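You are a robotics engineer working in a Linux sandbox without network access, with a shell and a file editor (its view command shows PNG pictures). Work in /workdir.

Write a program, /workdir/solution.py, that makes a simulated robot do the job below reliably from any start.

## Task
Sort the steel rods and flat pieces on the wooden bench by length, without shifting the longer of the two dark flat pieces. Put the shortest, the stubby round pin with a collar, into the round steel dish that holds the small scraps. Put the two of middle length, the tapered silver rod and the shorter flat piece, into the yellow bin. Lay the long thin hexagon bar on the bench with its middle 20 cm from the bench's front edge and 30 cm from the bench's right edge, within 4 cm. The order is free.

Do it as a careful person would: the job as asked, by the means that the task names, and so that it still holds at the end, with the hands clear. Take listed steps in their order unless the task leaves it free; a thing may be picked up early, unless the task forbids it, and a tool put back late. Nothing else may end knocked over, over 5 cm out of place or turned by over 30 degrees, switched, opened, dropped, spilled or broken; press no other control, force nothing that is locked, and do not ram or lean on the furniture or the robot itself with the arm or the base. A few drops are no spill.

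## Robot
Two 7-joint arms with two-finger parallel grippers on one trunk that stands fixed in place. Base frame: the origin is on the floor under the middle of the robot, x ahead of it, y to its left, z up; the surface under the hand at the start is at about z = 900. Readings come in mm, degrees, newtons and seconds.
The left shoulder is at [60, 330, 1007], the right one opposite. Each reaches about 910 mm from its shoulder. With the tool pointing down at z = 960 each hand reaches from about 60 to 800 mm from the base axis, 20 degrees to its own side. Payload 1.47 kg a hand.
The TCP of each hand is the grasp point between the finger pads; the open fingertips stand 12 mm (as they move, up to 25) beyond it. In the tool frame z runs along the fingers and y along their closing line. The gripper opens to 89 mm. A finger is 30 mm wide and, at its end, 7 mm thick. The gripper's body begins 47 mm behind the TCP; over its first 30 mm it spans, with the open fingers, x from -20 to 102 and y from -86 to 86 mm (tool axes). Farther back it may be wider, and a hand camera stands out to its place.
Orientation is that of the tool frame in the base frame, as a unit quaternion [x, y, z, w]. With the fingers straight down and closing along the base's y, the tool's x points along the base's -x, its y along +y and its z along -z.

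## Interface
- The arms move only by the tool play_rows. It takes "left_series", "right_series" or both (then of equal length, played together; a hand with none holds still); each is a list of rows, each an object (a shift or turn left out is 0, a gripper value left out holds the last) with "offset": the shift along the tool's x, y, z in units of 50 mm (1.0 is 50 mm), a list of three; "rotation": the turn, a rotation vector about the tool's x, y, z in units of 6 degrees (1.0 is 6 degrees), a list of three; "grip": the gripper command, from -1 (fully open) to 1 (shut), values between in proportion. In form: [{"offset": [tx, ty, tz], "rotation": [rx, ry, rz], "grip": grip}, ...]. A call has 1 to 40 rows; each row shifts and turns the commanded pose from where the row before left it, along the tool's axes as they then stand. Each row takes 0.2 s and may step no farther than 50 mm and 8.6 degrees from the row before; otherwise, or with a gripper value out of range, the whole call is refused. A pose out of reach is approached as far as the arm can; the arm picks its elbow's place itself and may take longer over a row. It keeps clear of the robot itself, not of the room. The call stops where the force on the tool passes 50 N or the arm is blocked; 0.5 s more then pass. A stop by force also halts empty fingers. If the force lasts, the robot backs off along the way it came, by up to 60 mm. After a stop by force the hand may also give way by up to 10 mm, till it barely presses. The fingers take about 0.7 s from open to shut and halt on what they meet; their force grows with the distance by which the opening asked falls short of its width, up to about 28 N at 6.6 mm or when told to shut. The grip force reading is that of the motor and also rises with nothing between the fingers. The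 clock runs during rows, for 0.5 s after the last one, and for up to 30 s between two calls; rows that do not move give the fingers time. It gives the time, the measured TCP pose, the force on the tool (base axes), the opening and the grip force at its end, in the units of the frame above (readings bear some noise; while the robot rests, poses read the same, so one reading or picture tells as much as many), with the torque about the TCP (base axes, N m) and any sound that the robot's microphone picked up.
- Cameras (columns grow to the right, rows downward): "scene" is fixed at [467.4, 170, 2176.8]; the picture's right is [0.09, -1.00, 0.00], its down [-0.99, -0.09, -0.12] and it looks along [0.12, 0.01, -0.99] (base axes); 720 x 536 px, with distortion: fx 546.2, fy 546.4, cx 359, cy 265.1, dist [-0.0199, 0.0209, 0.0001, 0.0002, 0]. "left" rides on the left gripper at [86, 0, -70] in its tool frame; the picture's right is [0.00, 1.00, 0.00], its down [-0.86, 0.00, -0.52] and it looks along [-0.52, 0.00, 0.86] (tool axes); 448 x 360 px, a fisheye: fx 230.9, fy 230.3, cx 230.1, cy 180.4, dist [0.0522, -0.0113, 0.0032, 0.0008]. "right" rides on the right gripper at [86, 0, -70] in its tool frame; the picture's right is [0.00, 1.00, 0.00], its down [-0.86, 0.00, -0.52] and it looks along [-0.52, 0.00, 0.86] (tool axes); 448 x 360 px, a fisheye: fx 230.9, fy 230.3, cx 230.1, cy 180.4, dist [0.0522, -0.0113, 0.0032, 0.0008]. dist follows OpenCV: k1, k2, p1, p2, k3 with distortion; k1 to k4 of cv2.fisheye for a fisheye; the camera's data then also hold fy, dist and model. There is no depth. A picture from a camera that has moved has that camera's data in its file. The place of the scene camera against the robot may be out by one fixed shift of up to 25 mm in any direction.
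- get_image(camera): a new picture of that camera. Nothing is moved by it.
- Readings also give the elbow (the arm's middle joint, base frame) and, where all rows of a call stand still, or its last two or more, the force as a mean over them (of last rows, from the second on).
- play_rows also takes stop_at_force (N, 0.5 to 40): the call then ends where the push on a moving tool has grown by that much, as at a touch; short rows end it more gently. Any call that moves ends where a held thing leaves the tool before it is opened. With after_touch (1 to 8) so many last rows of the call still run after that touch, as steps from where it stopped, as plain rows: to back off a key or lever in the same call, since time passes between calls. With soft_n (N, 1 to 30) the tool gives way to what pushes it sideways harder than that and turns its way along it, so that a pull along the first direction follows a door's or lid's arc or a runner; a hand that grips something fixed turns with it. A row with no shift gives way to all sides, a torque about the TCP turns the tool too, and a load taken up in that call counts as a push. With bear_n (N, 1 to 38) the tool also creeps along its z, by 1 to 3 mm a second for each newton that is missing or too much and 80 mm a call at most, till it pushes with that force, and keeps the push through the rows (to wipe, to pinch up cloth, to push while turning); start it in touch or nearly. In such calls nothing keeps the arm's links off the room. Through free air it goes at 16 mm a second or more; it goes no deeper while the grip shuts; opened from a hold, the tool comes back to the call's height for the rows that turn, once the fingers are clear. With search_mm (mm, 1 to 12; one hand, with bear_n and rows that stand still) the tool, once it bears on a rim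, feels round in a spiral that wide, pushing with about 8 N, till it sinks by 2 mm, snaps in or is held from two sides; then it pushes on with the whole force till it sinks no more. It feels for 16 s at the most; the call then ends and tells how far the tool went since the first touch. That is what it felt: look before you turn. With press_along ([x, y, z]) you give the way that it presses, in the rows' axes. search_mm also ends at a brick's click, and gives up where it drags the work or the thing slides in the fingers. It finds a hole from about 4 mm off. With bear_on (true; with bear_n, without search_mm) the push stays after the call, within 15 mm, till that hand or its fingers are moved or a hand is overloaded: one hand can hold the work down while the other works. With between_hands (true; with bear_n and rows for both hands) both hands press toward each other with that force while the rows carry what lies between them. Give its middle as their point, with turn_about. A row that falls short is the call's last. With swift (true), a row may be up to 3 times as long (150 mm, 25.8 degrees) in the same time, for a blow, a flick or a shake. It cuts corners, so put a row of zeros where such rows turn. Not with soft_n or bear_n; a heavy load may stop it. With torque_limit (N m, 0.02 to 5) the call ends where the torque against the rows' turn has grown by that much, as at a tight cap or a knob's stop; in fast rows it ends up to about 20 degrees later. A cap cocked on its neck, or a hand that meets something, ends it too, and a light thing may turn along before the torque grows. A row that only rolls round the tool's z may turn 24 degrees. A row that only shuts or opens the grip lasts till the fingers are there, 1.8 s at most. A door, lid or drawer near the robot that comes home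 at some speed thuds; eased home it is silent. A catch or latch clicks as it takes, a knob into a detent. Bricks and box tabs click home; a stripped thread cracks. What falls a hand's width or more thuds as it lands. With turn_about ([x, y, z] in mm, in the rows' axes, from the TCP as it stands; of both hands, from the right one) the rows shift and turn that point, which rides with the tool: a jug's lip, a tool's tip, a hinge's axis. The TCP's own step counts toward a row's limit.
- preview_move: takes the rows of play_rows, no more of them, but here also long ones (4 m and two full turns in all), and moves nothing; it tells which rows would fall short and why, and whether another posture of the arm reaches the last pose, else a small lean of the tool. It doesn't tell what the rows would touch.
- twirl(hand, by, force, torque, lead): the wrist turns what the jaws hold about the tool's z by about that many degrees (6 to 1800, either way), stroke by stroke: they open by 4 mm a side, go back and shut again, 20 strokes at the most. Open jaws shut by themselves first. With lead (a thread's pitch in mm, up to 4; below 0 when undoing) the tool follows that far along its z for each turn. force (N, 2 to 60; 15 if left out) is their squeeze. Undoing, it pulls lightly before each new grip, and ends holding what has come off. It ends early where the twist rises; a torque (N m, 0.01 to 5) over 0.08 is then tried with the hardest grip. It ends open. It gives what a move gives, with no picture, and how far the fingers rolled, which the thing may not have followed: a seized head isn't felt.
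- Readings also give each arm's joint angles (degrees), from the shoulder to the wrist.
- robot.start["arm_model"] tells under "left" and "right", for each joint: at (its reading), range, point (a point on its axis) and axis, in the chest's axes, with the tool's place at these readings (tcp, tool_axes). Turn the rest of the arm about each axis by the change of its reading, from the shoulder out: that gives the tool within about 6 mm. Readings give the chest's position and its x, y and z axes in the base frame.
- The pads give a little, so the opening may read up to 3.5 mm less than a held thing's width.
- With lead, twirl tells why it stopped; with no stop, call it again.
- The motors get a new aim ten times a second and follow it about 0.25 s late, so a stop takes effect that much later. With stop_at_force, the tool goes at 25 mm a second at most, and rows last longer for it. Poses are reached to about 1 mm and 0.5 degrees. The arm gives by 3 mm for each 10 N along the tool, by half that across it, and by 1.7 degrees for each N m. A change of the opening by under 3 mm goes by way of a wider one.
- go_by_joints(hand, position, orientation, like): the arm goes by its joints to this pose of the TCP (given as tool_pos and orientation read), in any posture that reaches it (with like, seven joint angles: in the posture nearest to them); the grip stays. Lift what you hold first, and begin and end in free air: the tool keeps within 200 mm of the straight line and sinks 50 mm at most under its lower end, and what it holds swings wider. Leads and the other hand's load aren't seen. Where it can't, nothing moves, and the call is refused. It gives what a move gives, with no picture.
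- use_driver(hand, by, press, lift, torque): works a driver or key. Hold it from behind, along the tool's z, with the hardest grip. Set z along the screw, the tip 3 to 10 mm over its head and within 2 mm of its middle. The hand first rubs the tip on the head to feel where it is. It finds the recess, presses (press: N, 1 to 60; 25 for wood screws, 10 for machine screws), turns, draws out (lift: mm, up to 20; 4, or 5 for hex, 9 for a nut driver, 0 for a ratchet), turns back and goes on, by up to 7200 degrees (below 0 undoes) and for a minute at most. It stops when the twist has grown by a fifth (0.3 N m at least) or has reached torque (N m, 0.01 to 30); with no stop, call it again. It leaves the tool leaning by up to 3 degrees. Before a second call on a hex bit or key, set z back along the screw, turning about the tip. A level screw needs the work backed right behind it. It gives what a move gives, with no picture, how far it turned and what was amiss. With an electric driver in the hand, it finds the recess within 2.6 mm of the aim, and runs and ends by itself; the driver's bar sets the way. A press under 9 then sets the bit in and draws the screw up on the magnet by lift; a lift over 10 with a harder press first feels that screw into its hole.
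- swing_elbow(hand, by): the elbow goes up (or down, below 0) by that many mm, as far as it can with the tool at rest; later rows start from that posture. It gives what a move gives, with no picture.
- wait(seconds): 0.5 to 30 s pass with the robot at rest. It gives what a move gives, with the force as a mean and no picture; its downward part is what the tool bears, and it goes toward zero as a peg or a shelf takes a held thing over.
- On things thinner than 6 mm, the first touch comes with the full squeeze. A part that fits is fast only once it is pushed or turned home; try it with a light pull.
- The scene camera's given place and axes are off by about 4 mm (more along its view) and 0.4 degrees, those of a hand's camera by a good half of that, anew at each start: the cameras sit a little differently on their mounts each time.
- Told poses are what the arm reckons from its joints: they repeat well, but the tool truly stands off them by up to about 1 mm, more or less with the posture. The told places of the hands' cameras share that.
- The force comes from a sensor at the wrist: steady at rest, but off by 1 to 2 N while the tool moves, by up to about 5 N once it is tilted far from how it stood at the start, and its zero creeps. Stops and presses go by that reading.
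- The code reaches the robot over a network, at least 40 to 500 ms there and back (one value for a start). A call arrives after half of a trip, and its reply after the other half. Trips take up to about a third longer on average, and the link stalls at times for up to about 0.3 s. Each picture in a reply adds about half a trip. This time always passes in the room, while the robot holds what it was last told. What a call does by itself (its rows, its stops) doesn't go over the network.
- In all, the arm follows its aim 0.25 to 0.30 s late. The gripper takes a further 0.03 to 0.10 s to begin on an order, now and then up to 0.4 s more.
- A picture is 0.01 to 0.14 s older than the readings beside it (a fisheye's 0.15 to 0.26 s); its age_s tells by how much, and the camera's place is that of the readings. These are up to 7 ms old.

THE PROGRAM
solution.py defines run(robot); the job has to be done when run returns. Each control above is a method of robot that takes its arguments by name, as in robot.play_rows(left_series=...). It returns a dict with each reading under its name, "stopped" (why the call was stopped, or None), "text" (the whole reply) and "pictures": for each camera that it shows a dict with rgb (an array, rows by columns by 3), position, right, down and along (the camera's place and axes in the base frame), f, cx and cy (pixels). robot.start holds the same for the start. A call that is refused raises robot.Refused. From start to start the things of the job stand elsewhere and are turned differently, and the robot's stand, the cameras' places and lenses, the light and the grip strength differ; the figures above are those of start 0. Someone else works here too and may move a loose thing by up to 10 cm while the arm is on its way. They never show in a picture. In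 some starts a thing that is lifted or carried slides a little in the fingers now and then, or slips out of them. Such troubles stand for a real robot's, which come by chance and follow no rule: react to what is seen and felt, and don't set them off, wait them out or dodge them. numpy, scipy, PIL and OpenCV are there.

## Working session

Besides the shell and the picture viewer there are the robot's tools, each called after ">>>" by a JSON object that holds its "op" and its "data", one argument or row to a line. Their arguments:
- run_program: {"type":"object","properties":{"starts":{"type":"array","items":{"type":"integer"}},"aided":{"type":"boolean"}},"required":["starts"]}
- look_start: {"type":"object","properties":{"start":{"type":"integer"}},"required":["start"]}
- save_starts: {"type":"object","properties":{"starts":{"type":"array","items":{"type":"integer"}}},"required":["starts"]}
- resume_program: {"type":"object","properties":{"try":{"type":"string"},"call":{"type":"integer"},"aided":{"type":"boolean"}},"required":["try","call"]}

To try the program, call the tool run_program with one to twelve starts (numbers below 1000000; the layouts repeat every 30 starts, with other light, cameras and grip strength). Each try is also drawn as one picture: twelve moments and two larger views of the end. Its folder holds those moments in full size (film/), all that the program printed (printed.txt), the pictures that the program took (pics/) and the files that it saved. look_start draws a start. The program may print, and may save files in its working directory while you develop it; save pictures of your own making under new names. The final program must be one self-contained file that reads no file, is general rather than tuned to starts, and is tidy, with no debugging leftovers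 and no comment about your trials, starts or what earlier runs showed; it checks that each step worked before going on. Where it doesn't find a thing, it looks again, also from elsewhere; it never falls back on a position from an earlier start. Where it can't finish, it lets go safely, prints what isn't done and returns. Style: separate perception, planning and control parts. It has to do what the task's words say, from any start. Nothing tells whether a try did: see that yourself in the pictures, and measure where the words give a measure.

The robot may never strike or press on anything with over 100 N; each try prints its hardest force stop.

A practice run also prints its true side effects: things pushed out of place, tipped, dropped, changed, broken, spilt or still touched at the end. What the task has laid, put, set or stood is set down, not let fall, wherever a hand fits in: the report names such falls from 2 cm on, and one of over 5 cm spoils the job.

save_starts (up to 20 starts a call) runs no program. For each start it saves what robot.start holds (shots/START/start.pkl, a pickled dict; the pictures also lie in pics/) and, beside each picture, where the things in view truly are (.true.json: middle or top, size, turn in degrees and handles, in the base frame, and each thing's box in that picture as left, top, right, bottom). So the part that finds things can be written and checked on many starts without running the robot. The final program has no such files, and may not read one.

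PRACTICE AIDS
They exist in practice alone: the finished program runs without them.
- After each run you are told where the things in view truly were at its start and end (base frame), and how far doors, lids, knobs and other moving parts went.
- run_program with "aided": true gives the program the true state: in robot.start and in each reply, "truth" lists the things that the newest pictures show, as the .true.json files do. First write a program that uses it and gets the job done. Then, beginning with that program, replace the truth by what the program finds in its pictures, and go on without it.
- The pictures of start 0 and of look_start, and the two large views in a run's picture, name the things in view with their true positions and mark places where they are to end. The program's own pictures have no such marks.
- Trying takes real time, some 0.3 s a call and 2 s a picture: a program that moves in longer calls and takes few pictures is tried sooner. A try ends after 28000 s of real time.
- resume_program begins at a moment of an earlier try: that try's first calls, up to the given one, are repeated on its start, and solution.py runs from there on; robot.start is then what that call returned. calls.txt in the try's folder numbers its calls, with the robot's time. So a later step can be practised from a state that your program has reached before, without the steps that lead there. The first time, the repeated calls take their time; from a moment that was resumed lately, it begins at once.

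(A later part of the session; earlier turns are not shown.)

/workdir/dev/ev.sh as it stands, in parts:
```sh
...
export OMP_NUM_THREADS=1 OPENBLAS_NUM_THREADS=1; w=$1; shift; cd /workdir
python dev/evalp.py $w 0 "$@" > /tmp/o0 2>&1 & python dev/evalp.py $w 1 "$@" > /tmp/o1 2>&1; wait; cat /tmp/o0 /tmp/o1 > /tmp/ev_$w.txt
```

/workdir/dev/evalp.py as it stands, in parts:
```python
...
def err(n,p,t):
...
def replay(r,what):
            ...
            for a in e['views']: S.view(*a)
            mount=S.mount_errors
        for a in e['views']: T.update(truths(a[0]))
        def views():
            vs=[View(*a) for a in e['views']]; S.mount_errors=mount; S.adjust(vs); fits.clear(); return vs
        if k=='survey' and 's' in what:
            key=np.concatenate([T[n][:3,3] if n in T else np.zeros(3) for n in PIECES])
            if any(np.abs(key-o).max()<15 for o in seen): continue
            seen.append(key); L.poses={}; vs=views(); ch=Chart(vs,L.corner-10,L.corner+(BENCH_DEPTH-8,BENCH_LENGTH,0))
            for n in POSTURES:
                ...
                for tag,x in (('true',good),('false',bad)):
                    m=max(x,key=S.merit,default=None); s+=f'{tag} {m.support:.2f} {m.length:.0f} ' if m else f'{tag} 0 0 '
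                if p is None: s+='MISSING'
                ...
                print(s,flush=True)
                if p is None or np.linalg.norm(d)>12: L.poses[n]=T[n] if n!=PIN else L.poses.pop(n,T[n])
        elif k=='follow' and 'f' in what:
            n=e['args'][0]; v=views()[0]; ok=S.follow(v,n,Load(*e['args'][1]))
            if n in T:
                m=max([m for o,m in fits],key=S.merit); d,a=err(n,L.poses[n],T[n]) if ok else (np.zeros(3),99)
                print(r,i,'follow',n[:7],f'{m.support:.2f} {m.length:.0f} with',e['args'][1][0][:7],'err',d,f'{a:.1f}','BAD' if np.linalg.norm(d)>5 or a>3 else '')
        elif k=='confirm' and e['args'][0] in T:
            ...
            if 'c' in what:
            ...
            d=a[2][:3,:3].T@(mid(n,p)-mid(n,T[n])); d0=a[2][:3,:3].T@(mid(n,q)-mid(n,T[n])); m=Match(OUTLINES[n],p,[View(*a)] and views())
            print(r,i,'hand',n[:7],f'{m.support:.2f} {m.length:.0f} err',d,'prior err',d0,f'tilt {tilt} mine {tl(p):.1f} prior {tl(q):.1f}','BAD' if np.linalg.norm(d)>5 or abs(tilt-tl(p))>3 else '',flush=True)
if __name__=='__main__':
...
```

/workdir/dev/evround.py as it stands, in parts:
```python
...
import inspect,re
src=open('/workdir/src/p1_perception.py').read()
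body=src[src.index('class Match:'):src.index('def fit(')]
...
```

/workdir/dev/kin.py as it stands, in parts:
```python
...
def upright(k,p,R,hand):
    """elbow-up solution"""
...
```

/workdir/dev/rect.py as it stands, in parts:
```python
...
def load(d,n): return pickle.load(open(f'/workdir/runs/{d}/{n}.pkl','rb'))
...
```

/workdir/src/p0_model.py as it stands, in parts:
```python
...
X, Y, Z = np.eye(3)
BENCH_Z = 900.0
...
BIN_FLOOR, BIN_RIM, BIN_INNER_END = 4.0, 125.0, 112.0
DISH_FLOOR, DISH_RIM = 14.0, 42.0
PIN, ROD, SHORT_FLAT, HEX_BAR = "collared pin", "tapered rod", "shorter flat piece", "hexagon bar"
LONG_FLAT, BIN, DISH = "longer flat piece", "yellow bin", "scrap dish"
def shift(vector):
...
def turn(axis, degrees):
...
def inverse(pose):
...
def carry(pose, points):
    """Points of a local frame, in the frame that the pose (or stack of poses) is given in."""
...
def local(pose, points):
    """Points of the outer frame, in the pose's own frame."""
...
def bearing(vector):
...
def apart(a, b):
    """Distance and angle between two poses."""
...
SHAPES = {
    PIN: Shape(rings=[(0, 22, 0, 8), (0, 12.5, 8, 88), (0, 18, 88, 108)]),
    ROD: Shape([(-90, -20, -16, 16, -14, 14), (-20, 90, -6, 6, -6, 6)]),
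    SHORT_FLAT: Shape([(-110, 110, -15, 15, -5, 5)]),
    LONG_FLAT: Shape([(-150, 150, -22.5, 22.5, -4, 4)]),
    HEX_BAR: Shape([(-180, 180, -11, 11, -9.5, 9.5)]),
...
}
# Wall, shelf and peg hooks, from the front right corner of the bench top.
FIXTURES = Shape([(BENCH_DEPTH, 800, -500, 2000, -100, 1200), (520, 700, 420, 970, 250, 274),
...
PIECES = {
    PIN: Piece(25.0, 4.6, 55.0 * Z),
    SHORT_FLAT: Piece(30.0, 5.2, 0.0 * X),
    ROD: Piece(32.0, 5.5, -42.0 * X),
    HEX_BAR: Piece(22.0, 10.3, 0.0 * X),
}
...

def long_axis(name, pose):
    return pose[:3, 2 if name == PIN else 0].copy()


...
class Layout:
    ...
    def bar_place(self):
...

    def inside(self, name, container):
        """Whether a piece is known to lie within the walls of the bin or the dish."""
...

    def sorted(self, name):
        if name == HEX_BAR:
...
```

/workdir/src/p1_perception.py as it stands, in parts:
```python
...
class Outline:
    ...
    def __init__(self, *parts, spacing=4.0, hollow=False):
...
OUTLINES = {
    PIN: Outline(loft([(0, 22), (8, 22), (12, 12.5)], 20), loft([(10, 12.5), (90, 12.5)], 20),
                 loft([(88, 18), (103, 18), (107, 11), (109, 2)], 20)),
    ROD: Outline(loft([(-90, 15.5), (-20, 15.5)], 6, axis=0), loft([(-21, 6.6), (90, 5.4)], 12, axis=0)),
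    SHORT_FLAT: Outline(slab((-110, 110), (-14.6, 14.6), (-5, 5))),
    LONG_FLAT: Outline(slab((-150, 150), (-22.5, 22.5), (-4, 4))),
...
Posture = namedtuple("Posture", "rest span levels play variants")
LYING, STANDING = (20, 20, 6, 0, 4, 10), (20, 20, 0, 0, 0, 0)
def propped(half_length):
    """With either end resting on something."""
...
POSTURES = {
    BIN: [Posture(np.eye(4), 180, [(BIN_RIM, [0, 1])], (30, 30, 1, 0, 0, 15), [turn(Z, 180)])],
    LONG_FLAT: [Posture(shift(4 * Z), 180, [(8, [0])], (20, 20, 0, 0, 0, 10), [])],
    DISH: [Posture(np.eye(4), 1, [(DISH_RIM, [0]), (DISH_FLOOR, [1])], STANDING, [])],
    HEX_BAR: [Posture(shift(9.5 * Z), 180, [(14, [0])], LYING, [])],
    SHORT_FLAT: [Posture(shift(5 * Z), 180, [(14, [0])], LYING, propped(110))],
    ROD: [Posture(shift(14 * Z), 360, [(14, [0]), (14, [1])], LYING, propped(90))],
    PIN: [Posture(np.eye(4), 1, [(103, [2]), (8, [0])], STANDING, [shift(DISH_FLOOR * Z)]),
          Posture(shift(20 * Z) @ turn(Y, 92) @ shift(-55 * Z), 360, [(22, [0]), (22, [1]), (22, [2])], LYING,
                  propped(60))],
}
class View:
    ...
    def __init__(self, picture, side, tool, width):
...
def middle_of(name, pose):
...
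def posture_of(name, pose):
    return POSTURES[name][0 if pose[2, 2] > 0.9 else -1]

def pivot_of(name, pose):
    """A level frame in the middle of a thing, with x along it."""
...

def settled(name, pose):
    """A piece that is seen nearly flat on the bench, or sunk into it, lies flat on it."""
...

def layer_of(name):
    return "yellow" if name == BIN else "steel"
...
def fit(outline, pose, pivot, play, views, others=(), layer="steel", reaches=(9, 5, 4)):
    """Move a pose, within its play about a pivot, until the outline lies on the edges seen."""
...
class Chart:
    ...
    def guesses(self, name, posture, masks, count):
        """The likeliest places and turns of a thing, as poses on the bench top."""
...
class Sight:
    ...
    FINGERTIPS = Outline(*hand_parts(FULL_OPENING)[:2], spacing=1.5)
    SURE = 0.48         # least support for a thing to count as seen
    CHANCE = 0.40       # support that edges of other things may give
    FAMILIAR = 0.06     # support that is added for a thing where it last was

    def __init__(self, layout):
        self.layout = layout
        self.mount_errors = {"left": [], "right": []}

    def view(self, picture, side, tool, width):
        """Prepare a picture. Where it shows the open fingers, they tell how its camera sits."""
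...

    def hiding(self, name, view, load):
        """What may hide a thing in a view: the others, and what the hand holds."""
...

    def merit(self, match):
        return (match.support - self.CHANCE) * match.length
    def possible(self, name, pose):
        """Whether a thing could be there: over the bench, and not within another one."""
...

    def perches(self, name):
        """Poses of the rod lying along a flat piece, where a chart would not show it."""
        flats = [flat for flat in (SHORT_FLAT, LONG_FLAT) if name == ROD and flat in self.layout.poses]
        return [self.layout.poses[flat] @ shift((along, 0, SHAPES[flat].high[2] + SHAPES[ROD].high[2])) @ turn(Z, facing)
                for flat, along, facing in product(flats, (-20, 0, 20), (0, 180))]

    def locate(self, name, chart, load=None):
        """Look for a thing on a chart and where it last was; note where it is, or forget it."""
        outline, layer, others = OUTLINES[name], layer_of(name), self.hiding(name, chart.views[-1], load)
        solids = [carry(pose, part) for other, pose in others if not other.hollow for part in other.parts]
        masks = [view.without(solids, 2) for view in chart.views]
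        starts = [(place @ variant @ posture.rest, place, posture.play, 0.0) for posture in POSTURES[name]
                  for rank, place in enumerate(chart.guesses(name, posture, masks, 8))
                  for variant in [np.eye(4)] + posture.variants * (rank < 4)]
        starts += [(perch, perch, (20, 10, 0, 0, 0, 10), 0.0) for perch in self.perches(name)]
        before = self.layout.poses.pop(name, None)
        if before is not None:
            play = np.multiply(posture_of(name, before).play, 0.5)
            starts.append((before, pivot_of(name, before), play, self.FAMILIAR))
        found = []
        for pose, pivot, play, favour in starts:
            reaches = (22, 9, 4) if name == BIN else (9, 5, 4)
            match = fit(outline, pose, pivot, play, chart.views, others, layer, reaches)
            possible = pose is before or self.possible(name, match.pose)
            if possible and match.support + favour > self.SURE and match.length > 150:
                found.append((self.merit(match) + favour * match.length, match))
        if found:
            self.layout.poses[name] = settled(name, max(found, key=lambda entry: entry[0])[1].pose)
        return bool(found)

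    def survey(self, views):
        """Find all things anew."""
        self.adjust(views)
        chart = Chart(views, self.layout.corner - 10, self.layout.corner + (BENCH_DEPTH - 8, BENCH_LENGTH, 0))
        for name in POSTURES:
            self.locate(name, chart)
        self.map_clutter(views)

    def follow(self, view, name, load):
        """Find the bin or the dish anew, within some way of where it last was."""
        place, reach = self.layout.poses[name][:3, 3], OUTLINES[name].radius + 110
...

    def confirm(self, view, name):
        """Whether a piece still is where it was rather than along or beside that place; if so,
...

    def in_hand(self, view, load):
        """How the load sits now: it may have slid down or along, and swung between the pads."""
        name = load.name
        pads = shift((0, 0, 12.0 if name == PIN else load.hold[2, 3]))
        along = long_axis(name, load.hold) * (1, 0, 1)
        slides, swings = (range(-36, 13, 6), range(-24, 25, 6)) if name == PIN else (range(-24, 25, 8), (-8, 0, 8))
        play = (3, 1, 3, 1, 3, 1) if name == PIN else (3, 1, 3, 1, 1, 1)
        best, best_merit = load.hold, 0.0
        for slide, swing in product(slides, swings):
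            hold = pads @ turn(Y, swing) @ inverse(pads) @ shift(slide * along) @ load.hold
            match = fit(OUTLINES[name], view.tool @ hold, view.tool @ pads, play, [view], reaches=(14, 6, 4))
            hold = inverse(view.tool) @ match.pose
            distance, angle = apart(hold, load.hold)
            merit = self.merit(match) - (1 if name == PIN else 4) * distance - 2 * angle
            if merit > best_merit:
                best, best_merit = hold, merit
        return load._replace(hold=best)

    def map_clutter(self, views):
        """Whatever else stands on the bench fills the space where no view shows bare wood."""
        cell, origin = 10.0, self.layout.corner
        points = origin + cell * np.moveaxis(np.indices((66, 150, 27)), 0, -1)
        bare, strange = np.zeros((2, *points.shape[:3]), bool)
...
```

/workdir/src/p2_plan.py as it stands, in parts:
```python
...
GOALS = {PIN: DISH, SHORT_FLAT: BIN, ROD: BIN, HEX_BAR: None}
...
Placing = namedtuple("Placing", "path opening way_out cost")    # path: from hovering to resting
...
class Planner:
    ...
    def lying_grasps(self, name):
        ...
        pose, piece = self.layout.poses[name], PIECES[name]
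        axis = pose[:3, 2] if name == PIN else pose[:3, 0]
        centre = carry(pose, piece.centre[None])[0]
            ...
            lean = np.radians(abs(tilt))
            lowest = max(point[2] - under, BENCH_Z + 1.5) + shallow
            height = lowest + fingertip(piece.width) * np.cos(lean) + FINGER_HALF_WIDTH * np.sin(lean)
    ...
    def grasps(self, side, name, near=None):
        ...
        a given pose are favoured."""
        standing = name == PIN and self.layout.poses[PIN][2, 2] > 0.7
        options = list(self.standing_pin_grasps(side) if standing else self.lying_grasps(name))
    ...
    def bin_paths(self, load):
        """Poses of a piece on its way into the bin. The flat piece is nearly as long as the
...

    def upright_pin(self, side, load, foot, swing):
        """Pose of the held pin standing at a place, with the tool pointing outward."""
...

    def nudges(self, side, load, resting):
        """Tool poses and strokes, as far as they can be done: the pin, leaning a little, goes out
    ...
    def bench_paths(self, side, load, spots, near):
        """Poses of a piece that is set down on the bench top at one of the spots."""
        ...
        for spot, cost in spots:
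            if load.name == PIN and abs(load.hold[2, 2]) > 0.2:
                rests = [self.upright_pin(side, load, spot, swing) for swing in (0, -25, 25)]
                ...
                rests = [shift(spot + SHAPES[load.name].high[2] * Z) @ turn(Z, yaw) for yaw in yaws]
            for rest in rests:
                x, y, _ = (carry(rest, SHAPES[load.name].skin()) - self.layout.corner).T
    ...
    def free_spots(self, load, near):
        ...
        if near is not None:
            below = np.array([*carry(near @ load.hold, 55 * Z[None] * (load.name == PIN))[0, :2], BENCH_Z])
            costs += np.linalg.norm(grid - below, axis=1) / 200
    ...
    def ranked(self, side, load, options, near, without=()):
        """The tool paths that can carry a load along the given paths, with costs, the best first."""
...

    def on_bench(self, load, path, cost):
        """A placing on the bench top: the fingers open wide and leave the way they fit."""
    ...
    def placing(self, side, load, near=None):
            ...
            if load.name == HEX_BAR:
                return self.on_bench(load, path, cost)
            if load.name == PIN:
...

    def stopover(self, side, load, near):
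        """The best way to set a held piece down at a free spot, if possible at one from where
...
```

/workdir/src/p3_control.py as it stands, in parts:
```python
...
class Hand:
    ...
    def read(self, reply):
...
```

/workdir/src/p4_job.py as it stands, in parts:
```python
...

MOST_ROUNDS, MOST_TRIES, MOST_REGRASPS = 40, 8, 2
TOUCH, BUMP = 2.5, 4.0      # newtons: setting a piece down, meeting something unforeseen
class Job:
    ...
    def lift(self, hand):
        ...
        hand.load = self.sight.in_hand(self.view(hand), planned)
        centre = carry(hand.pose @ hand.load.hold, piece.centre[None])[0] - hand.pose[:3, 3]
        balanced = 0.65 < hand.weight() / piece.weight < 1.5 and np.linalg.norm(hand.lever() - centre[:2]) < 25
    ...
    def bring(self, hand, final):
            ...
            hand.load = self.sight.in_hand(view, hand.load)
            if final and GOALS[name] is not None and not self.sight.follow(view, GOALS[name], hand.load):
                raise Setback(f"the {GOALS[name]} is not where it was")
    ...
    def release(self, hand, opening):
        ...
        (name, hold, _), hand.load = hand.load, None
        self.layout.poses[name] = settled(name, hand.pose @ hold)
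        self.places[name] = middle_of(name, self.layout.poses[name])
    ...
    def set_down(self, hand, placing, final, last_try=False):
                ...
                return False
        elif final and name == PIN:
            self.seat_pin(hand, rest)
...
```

View /workdir/v/m.png

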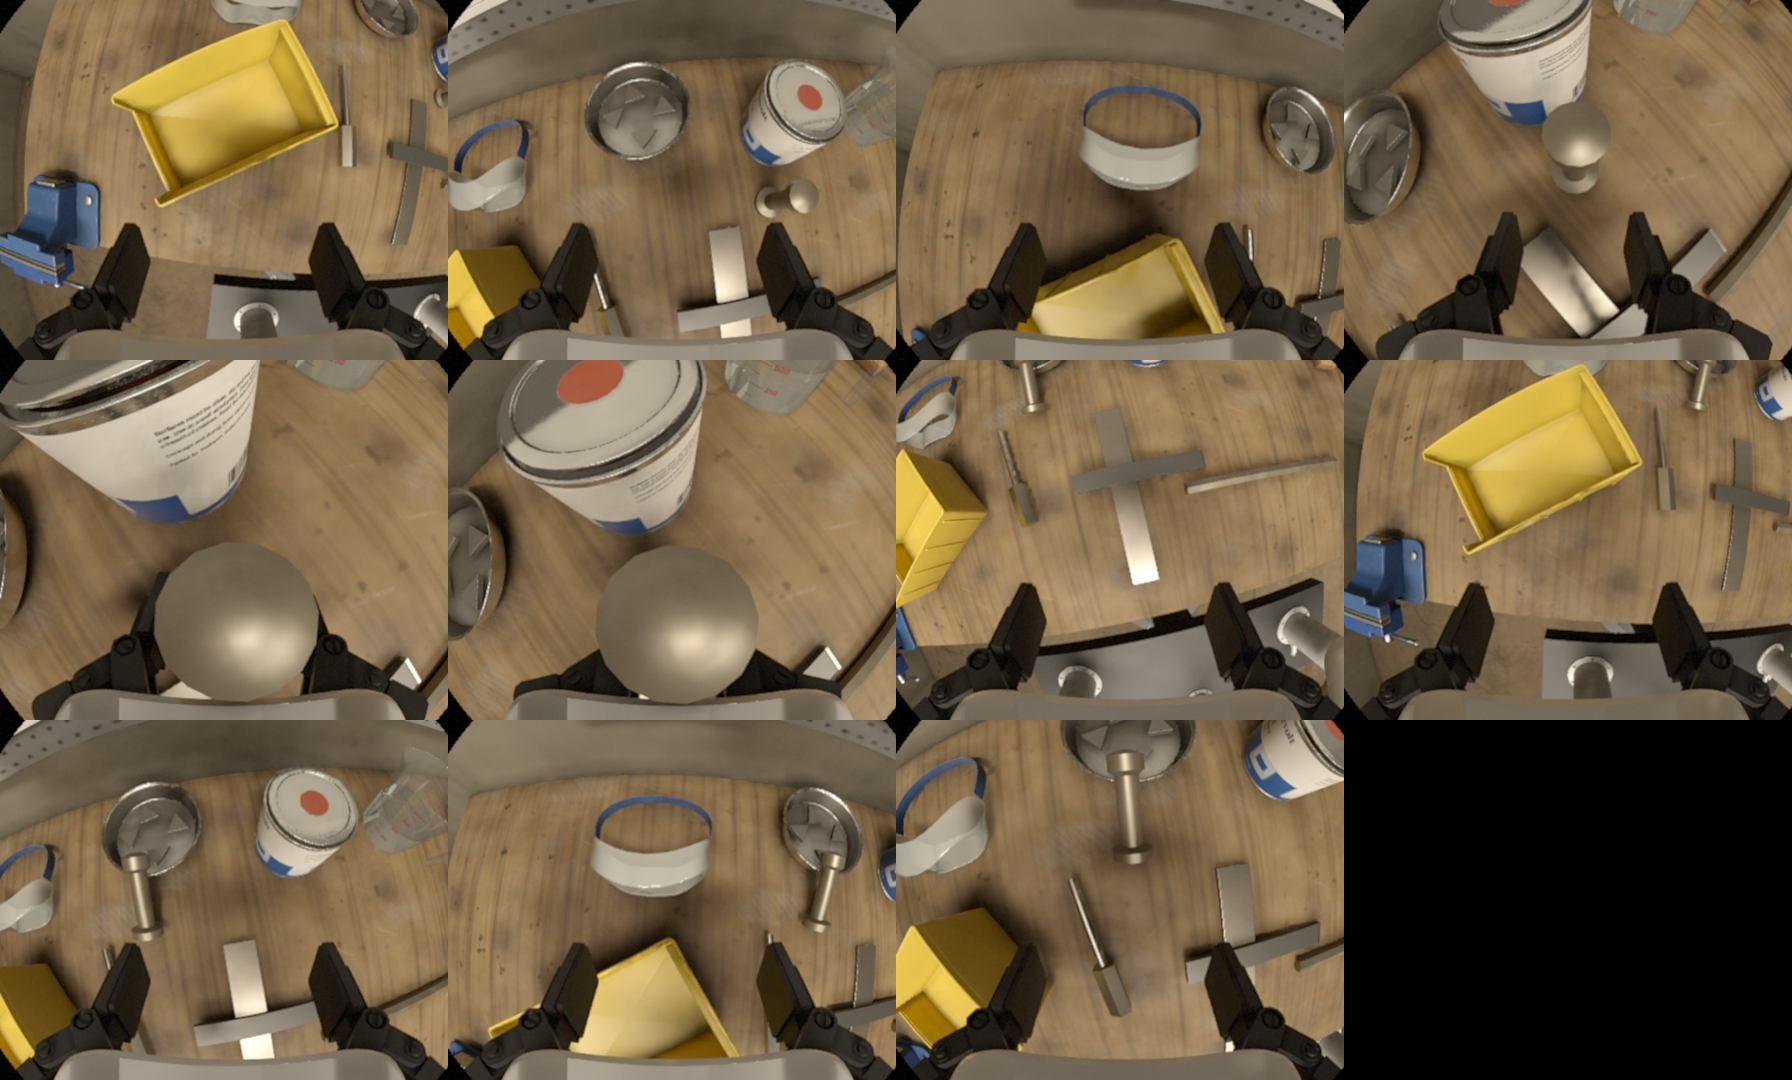

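```bash
cd /workdir && python - <<'E'
import re
def sub(f,a,b):
    s=open(f).read(); assert s.count(a)==1,(f,a,s.count(a)); open(f,'w').write(s.replace(a,b))
def between(f,a,b,new):
    s=open(f).read(); i=s.index(a); j=s.index(b,i); open(f,'w').write(s[:i]+new+s[j:])
f='src/p0_model.py'
sub(f,'''def long_axis(name, pose):''','''def upright(pose):
    return pose[2, 2] > 0.8


def centre_of(name, pose):
    return carry(pose, PIECES[name].centre[None])[0]


def long_axis(name, pose):''')
between(f,'    def inside(self','    def sorted(self','''    def container(self, point):
        """The bin or the dish, if a point lies well within its walls."""
        if BIN in self.poses and np.all(np.abs(local(self.poses[BIN], point)) < (BIN_INNER_END, 71, BIN_RIM)):
            return BIN
        if DISH in self.poses and np.linalg.norm(local(self.poses[DISH], point)[:2]) < 50:
            return DISH
        return None

    def ground(self, point):
        """Height of the bench top or the container's floor under a point."""
        return BENCH_Z + {BIN: BIN_FLOOR, DISH: DISH_FLOOR, None: 0.0}[self.container(point)]

    def inside(self, name, container):
        return name in self.poses and self.container(centre_of(name, self.poses[name])) == container

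''')
f='src/p1_perception.py'
sub(f,'''PIN: [Posture(np.eye(4), 1, [(103, [2]), (8, [0])], STANDING, [shift(DISH_FLOOR * Z)]),''','''PIN: [Posture(np.eye(4), 1, [(103, [2]), (8, [0])], STANDING, []),''')
sub(f,"POSTURES[name][0 if pose[2, 2] > 0.9 else -1]","POSTURES[name][0 if upright(pose) else -1]")
between(f,'def settled(','def layer_of','')
between(f,'    SURE = 0.48','    def __init__(self, layout)','''    CHANCE = 0.40       # support that edges of other things may give
    FAMILIAR = 0.06     # support that is added for a thing where it last was
    SURE = 1.8          # least significance for a thing to count as seen
    CHANGED = 0.28      # gain in support from which a load counts as having moved in the fingers

''')
between(f,'    def perches(self','    def survey(self','''    def perches(self, name):
        """Poses in which a chart would not show a piece: in its container, or the rod along a flat piece."""
        known, postures = self.layout.poses, POSTURES[name]
        if name == PIN and DISH in known:
            floor = known[DISH] @ shift(DISH_FLOOR * Z)
            yield from (floor @ shift((x, y, 0)) for x, y in product((-20, 0, 20), repeat=2))
            yield from (floor @ shift(5 * Z) @ turn(Z, yaw) @ postures[1].rest for yaw in range(0, 360, 20))
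        if name in (SHORT_FLAT, ROD) and BIN in known:
            for (y, yaw), facing in product([(y, 0) for y in range(-48, 49, 16)] + [(0, -18), (0, 18)],
                                            range(0, postures[0].span, 180)):
                yield known[BIN] @ shift((0, y, BIN_FLOOR)) @ turn(Z, yaw + facing) @ postures[0].rest
        for flat in (SHORT_FLAT, LONG_FLAT) if name == ROD else ():
            for along, facing in product((-20, 0, 20), (0, 180)) if flat in known else ():
                yield known[flat] @ shift((along, 0, SHAPES[flat].high[2])) @ turn(Z, facing) @ postures[0].rest

    def note(self, name, pose):
        """Record where a thing is. A piece that is nearly flat on the ground, or sunk into it,
        lies flat on it."""
        posture, pivot = posture_of(name, pose), pivot_of(name, pose)
        ground = (*pivot[:2, 3], self.layout.ground(pivot[:3, 3]))
        flat = shift(ground) @ turn(Z, bearing(pivot[:3, 0])) @ posture.rest
        nearly = pose[2, 3] - flat[2, 3] < 5 and apart(flat, pose)[1] < 3
        self.layout.poses[name] = flat if posture.play == LYING and nearly else pose

    def locate(self, name, chart):
        """Look for a thing on a chart and where it last was; note where it is, or forget it."""
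        outline, others = OUTLINES[name], self.known(but=name)
        solids = [carry(pose, part) for other, pose in others if not other.hollow for part in other.parts]
        masks = [view.without(solids, 2) for view in chart.views]
        starts = [(place @ variant @ posture.rest, place, posture.play) for posture in POSTURES[name]
                  for rank, place in enumerate(chart.guesses(name, posture, masks, 8))
                  for variant in [np.eye(4)] + posture.variants * (rank < 4)]
        before = self.layout.poses.pop(name, None)
        starts += [(pose, pivot_of(name, pose), np.multiply(posture_of(name, pose).play, 0.5))
                   for pose in [*self.perches(name), before] if pose is not None]
        best, best_significance = None, self.SURE
        for pose, pivot, play in starts:
            reaches = (22, 9, 4) if name == BIN else (9, 5, 4)
            match = fit(outline, pose, pivot, play, chart.views, others, layer_of(name), reaches)
            familiar = pose is before
            significance = (match.support + familiar * self.FAMILIAR - self.CHANCE) * np.sqrt(match.length)
            if significance > best_significance and match.length > 150 and (familiar or self.possible(name, match.pose)):
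                best, best_significance = match.pose, significance
        if best is not None:
            self.note(name, best)

''')
between(f,'    def hiding(self','    def merit','')
between(f,'    def follow(self','    def confirm','''    def in_place(self, view, name, load):
        """Whether the bin or the dish, partly hidden by the load, still stands where it did; if so,
        a close view tells its place more exactly."""
        before = self.layout.poses[name]
        others = self.known(but=name) + [(OUTLINES[load.name], view.tool @ load.hold)]
        match = fit(OUTLINES[name], before, pivot_of(name, before), (3, 3, 0, 0, 0, 1.5), [view], others,
                    layer_of(name), reaches=(12, 6, 4))
        still = match.support > self.CHANCE and apart(match.pose, before)[0] < 9
        if still:
            self.layout.poses[name] = match.pose
        return still

''')
between(f,'    def in_hand(self','    def map_clutter','''    def in_hand(self, view, load):
        """How the load sits now. It counts as having slid along or swung between the pads only
        if that explains the picture much better."""
        name = load.name
        pads = shift((0, 0, 12.0 if name == PIN else load.hold[2, 3]))
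        along = long_axis(name, load.hold) * (1, 0, 1)

        def tried(slide, swing, play):
            hold = pads @ turn(Y, swing) @ inverse(pads) @ shift(slide * along) @ load.hold
            return fit(OUTLINES[name], view.tool @ hold, view.tool @ pads, play, [view], reaches=(14, 6, 4))

        def plausibility(match):
            distance, angle = apart(match.pose, view.tool @ load.hold)
            return self.merit(match) - (1 if name == PIN else 4) * distance - 2 * angle

        changes = product(range(-36, 13, 6), range(-24, 25, 6)) if name == PIN else product(range(-24, 25, 8), (-8, 0, 8))
        play = (3, 1, 3, 1, 3 if name == PIN else 1, 1)
        best = max((tried(slide, swing, play) for slide, swing in changes), key=plausibility)
        changed = plausibility(best) > 0 and best.support - tried(0, 0, (2, 1, 2, 1, 1, 1)).support > self.CHANGED
        return load._replace(hold=inverse(view.tool) @ best.pose) if changed else load

''')
f='src/p2_plan.py'
between(f,'''        axis = pose[:3, 2] if name == PIN''','''        else:
            offsets''','''        axis, centre = long_axis(name, pose), centre_of(name, pose)
        if name == PIN:
            leans = [(1, tilt) for tilt in (-30, -38, -45)] + list(product((1, -1), (0, 38, 45, 52)))
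            styles = [(flip, tilt, flip * tilt / 6 - 1, 0.5 * (tilt != 0)) for flip, tilt in leans]
''')
sub(f,"lowest = max(point[2] - under, BENCH_Z + 1.5) + shallow","lowest = max(point[2] - under, self.layout.ground(centre) + 1.5) + shallow")
sub(f,"standing = name == PIN and self.layout.poses[PIN][2, 2] > 0.7","standing = name == PIN and upright(self.layout.poses[PIN])")
between(f,'    def upright_pin(','    def nudges','''    def standing_at(self, side, load, place, swing):
        """Pose of the held pin standing at a place, with the tool pointing outward."""
        fingers = load.hold[2, :3] + 0.01 * load.hold[0, :3]
        return shift(place) @ turn(Z, bearing(place - self.arms[side].shoulder) + swing - bearing(fingers))

    def lying_at(self, load, place, yaw):
        """Pose of the held piece lying at a place, with the tool over it."""
        if load.name != PIN:
            return shift(place + SHAPES[load.name].high[2] * Z) @ turn(Z, yaw)
        return shift(place) @ turn(Z, yaw) @ PIN_LYING @ turn(Z, -bearing(load.hold[2, :3]))

    def dish_paths(self, side, load):
        """Poses of the pin, standing or lying, on its way into the dish: in low from the front,
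        because of the shelf."""
        floor = self.layout.poses[DISH][:3, 3] + DISH_FLOOR * Z
        over = DISH_RIM - DISH_FLOOR + 10
        for swing in (0, -8, 8, -16, 16, -25, 25):
            outward = bearing(floor - self.arms[side].shoulder) + swing
            inward = -turn(Z, outward)[:3, 0]
            standing = self.standing_at(side, load, floor, swing)
            lying = self.lying_at(load, floor, outward + 180 * (load.hold[2, 2] < 0))
            for rest, inside in ((standing, [(15, 21), (0, 18)]), (lying, [(0, over), (0, 20)])):
                stages = [(115, over + 5), (75, over), (34, over), *inside, (0, 0)]
                yield [shift(back * inward + up * Z) @ rest for back, up in stages], (swing / 25) ** 2

''')
between(f,'''            if load.name == PIN and abs(load.hold[2, 2]) > 0.2:''','''            for rest in rests:''','''            rests = [self.lying_at(load, spot, yaw) for yaw in yaws]
            rests += [self.standing_at(side, load, spot, swing) for swing in (0, -25, 25) if load.name == PIN]
''')
sub(f,"below = np.array([*carry(near @ load.hold, 55 * Z[None] * (load.name == PIN))[0, :2], BENCH_Z])","below = np.array([*middle_of(load.name, near @ load.hold)[:2], BENCH_Z])")
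between(f,'    def on_bench(','    def stopover','''    def in_the_open(self, load, path, cost):
        """A placing with room round it: the fingers open wide and leave the way they fit."""
        if load.name == PIN:
            opening, way = (58.0, 80) if upright(path[-1] @ load.hold) else (load.width + 14, 60)
            return Placing(path, opening, [path[-1] @ shift(-way * Z)], cost)
        return Placing(path, load.width + 20, [shift(65 * Z) @ path[-1]], cost)

    def placing(self, side, load, near=None):
        """The best way to put a held piece at its goal."""
        if load.name == HEX_BAR:
            options = self.bench_paths(side, load, [(self.layout.bar_place(), 0.0)], near)
        else:
            options = self.dish_paths(side, load) if load.name == PIN else self.bin_paths(load)
        without = [name for name in PIECES if self.layout.inside(name, BIN)]
        for path, cost in self.ranked(side, load, options, near, without):
            if GOALS[load.name] == BIN:
                return Placing(path, load.width + 8, [shift((path[0, 2, 3] - path[-1, 2, 3]) * Z) @ path[-1]], cost)
            if load.name == PIN and upright(path[-1] @ load.hold):
                return Placing(path, 58.0, path[::-1], cost + 0.4 * (4 - len(self.nudges(side, load, path[-1]))))
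            return self.in_the_open(load, path, cost)
        return None

''')
s=open(f).read().replace('self.on_bench(','self.in_the_open('); open(f,'w').write(s)
f='src/p0_model.py'
sub(f,'''# Wall, shelf and peg hooks''','''PIN_LYING = shift(20 * Z) @ turn(Y, 92) @ shift(-55 * Z)
# Wall, shelf and peg hooks''')
sub('src/p1_perception.py','''Posture(shift(20 * Z) @ turn(Y, 92) @ shift(-55 * Z), 360, [(22, [0]), (22, [1]), (22, [2])], LYING,
                  propped(60))],''','''Posture(PIN_LYING, 360, [(22, [0]), (22, [1]), (22, [2])], LYING, propped(60))],''')
f='src/p4_job.py'
sub(f,"40, 8, 2","60, 12, 2")
sub(f,"centre = carry(hand.pose @ hand.load.hold, piece.centre[None])[0] - hand.pose[:3, 3]","centre = centre_of(name, hand.pose @ hand.load.hold) - hand.pose[:3, 3]")
sub(f,"self.sight.follow(view","self.sight.in_place(view")
sub(f,"self.layout.poses[name] = settled(name, hand.pose @ hold)","self.sight.note(name, hand.pose @ hold)")
sub(f,"elif final and name == PIN:","elif final and name == PIN and upright(rest @ hand.load.hold):")
for f in ('dev/shim.py',): 
    s=open(f).read().replace("'follow'","'in_place'"); open(f,'w').write(s)
s=open('dev/evalp.py').read()
s=s.replace("elif k=='follow' and","elif k in('follow','in_place') and").replace("ok=S.follow(","ok=S.in_place(").replace("'err',d,f'{a:.1f}','BAD' if np.linalg.norm(d)>5 or a>3","'err',T[n][:3,:3].T@d,'prior',T[n][:3,:3].T@err(n,e['before'][n],T[n])[0],f'{a:.1f}','BAD' if np.linalg.norm(d)>5 or a>3")
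s=s.replace("m=max(x,key=S.merit,default=None)","m=max(x,key=lambda m:(m.support-.4)*m.length**.5,default=None)")
s=s.replace("seen.append(key); L.poses={};","seen.append(key); L.poses=L.poses if 'p' in what else {};")
s=s.replace("'BAD' if np.linalg.norm(d)>5 or abs(tilt-tl(p))>3 else ''","'same' if new is ld else 'CHANGED','BAD' if np.linalg.norm(d)>5 or abs(tilt-tl(p))>3 else ''")
open('dev/evalp.py','w').write(s)
E
grep -n "settled\|upright_pin\|hiding\|SURE" src/*.py; time dev/ev.sh fh 012 013; grep follow /tmp/ev_fh.txt | cut -c1-140; grep -c hand /tmp/ev_fh.txt; grep hand /tmp/ev_fh.txt | grep -E "CHANGED|BAD" | cut -c1-170; grep -A8 Traceback /tmp/ev_fh.txt
```

```text
src/p1_perception.py:325:    SURE = 1.8          # least significance for a thing to count as seen
src/p1_perception.py:413:        best, best_significance = None, self.SURE
012_start15 6 follow scrap d 0.78 909 with collare err [-0.8 -0.   0. ] prior [ 1.3  1.2 -0. ] 0.0 
012_start15 12 follow yellow  0.78 495 with shorter err [-0.1  5.4  0.5] prior [-0.8  4.1  0.5] 0.7 BAD
012_start15 18 follow yellow  0.81 506 with tapered err [0.1 3.2 0.5] prior [-0.2  1.8  0.5] 0.9 
013_start16 6 follow scrap d 0.71 864 with collare err [-1.6 -0.9 -0. ] prior [-0.5 -0.  -0. ] 0.0 
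013_start16 12 follow yellow  0.83 454 with shorter err [-3.1  1.9 -0.7] prior [-2.6 -1.  -0.7] 0.1 
013_start16 21 follow yellow  0.95 538 with tapered err [-3.3  2.3 -0.4] prior [-4.1 -0.3 -0.4] 0.1 
013_start18 6 follow scrap d 0.72 868 with collare err [ 0.8  0.3 -0. ] prior [ 2.9 -1.9 -0. ] 0.0 
013_start18 12 follow yellow  0.85 490 with shorter err [ 0.7  0.6 -0.4] prior [-1.2 -1.5 -0.4] 0.9 
013_start18 18 follow yellow  0.70 578 with tapered err [ 1.9  0.7 -0.3] prior [ 1.   0.7 -0.3] 0.4 
013_start18 20 follow yellow  0.91 543 with tapered err [ 1.8  1.  -1.1] prior [ 1.9  0.7 -1.1] 0.2 
013_start21 6 follow scrap d 0.79 887 with collare err [-1.3  0.9 -0. ] prior [-1.   1.2 -0. ] 0.0 
013_start21 12 follow yellow  0.85 505 with shorter err [0.9 1.5 0.7] prior [-3.   1.4  0.7] 0.8 
013_start21 20 follow yellow  0.88 565 with tapered err [0.6 0.5 0.7] prior [-1.9  2.   0.7] 0.7 
013_start21 22 follow yellow  0.85 585 with tapered err [-0.2 -3.5  0.2] prior [2.2 0.4 0.2] 0.9 
013_start21 24 follow yellow  0.91 629 with tapered err [-2.6 -3.4  0.3] prior [-2.6 -3.5  0.3] 0.9 
013_start21 26 follow yellow  0.88 592 with tapered err [-2.7 -3.6  0.5] prior [-2.5 -3.4  0.5] 0.8 
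013_start23 6 follow scrap d 0.70 618 with collare err [ 0.2 -0.4 -0. ] prior [ 0.8 -0.  -0. ] 0.0 
013_start23 8 follow scrap d 0.69 616 with collare err [ 0.  -0.2 -0. ] prior [ 0.2 -0.4 -0. ] 0.0 
013_start23 14 follow yellow  0.95 509 with shorter err [-4.2  0.2 -0.7] prior [-4.1  2.5 -0.7] 0.3 
013_start23 26 follow yellow  0.76 556 with tapered err [-3.7  2.8 -1.1] prior [-3.2  0.6 -1.1] 0.7 
013_start26 6 follow scrap d 0.75 895 with collare err [-1.2  0.5 -0. ] prior [-0.8  0.9 -0. ] 0.0 
013_start26 12 follow yellow  0.82 498 with shorter err [ 0.5 -1.5 -1.1] prior [-1.6 -0.1 -1.1] 0.1 
013_start26 35 follow yellow  0.88 519 with tapered err [-1.8  0.7 -1.1] prior [-1.8 -0.3 -1.1] 0.1 
013_start26 37 follow yellow  0.92 554 with tapered err [-3.3  0.9 -1.1] prior [-1.9  0.7 -1.1] 0.1 
012_start7 6 follow yellow  0.66 486 with shorter err [-2.6 -0.   0.9] prior [-1.4 -0.3  0.9] 0.5 
012_start7 12 follow yellow  0.91 540 with tapered err [-0.4  1.1  1.3] prior [-0.8  0.3  1.3] 0.3 
012_start7 28 follow scrap d 0.75 926 with collare err [-0.1  0.1  0. ] prior [ 0.6 -2.8 -0. ] 0.0 
013_start17 6 follow scrap d 0.68 913 with collare err [-0.   0.5  0. ] prior [ 1.7  0.  -0. ] 0.0 
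013_start17 13 follow yellow  0.71 502 with shorter err [-0.1  3.4  1.1] prior [-2.9  1.3  1.1] 0.4 
013_start17 19 follow yellow  0.93 545 with tapered err [1.4 2.5 1.3] prior [0.8 2.3 1.3] 0.1 
013_start19 19 follow yellow  0.77 521 with shorter err [ 0.6  2.9 -0.2] prior [-0.8  3.6 -0.2] 0.3 
013_start19 25 follow yellow  0.52 540 with tapered err [-0.8  2.6 -0.5] prior [-0.4 -0.6 -0.5] 0.7 
013_start22 6 follow scrap d 0.76 868 with collare err [-1.7  0.2 -0. ] prior [-1.1  1.9 -0. ] 0.0 
013_start22 12 follow yellow  0.84 507 with shorter err [-2.1  0.2  0.4] prior [-3.2 -0.1  0.4] 0.3 
013_start22 18 follow yellow  0.91 542 with tapered err [-1.7  0.2  0.6] prior [-1.1 -0.9  0.6] 0.1 
013_start24 6 follow scrap d 0.76 837 with collare err [-1.  -0.9  0. ] prior [ 0.7  1.5 -0. ] 0.0 
013_start24 12 follow yellow  0.89 507 with shorter err [ 0.5 -0.9 -0.6] prior [-1.8 -3.3 -0.6] 0.7 
013_start24 30 follow yellow  0.94 512 with tapered err [-2.4 -0.4 -0.3] prior [-2.4 -4.  -0.3] 0.6 
013_start24 32 follow yellow  0.89 514 with tapered err [-0.4 -0.1 -0.2] prior [-0.4 -0.3 -0.2] 0.4 
113
013_start21 25 hand tapered 0.33 657 err [ -3.7  -1.8 -11.9] prior err [ -3.7  -1.8 -11.9] tilt 2 mine 7.3 prior 7.3 same BAD
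013_start17 5 hand collare 0.20 318 err [ 3.2  0.9 -0.7] prior err [ 3.2  0.9 -0.7] tilt 5 mine 0.3 prior 0.3 same BAD
013_start19 4 hand collare 0.79 241 err [ 1.6  0.9 -2.4] prior err [ 16.9   0.8 -14.9] tilt 0 mine 0.1 prior 0.0 CHANGED 
013_start19 18 hand shorter 0.33 578 err [-2.2  0.8 -7.3] prior err [-2.2  0.8 -7.3] tilt 22 mine 19.9 prior 19.9 same BAD
013_start19 48 hand collare 0.76 350 err [ 0.8 -0.9  2.7] prior err [-1.1 -0.1 -3.4] tilt 101 mine 101.9 prior 92.1 CHANGED 
013_start19 52 hand collare 0.25 332 err [-1.3 -0.5 -0.4] prior err [-1.3 -0.5 -0.4] tilt 92 mine 99.3 prior 99.3 same BAD
real	0m22.791s
user	0m37.753s
sys	0m0.828s
```

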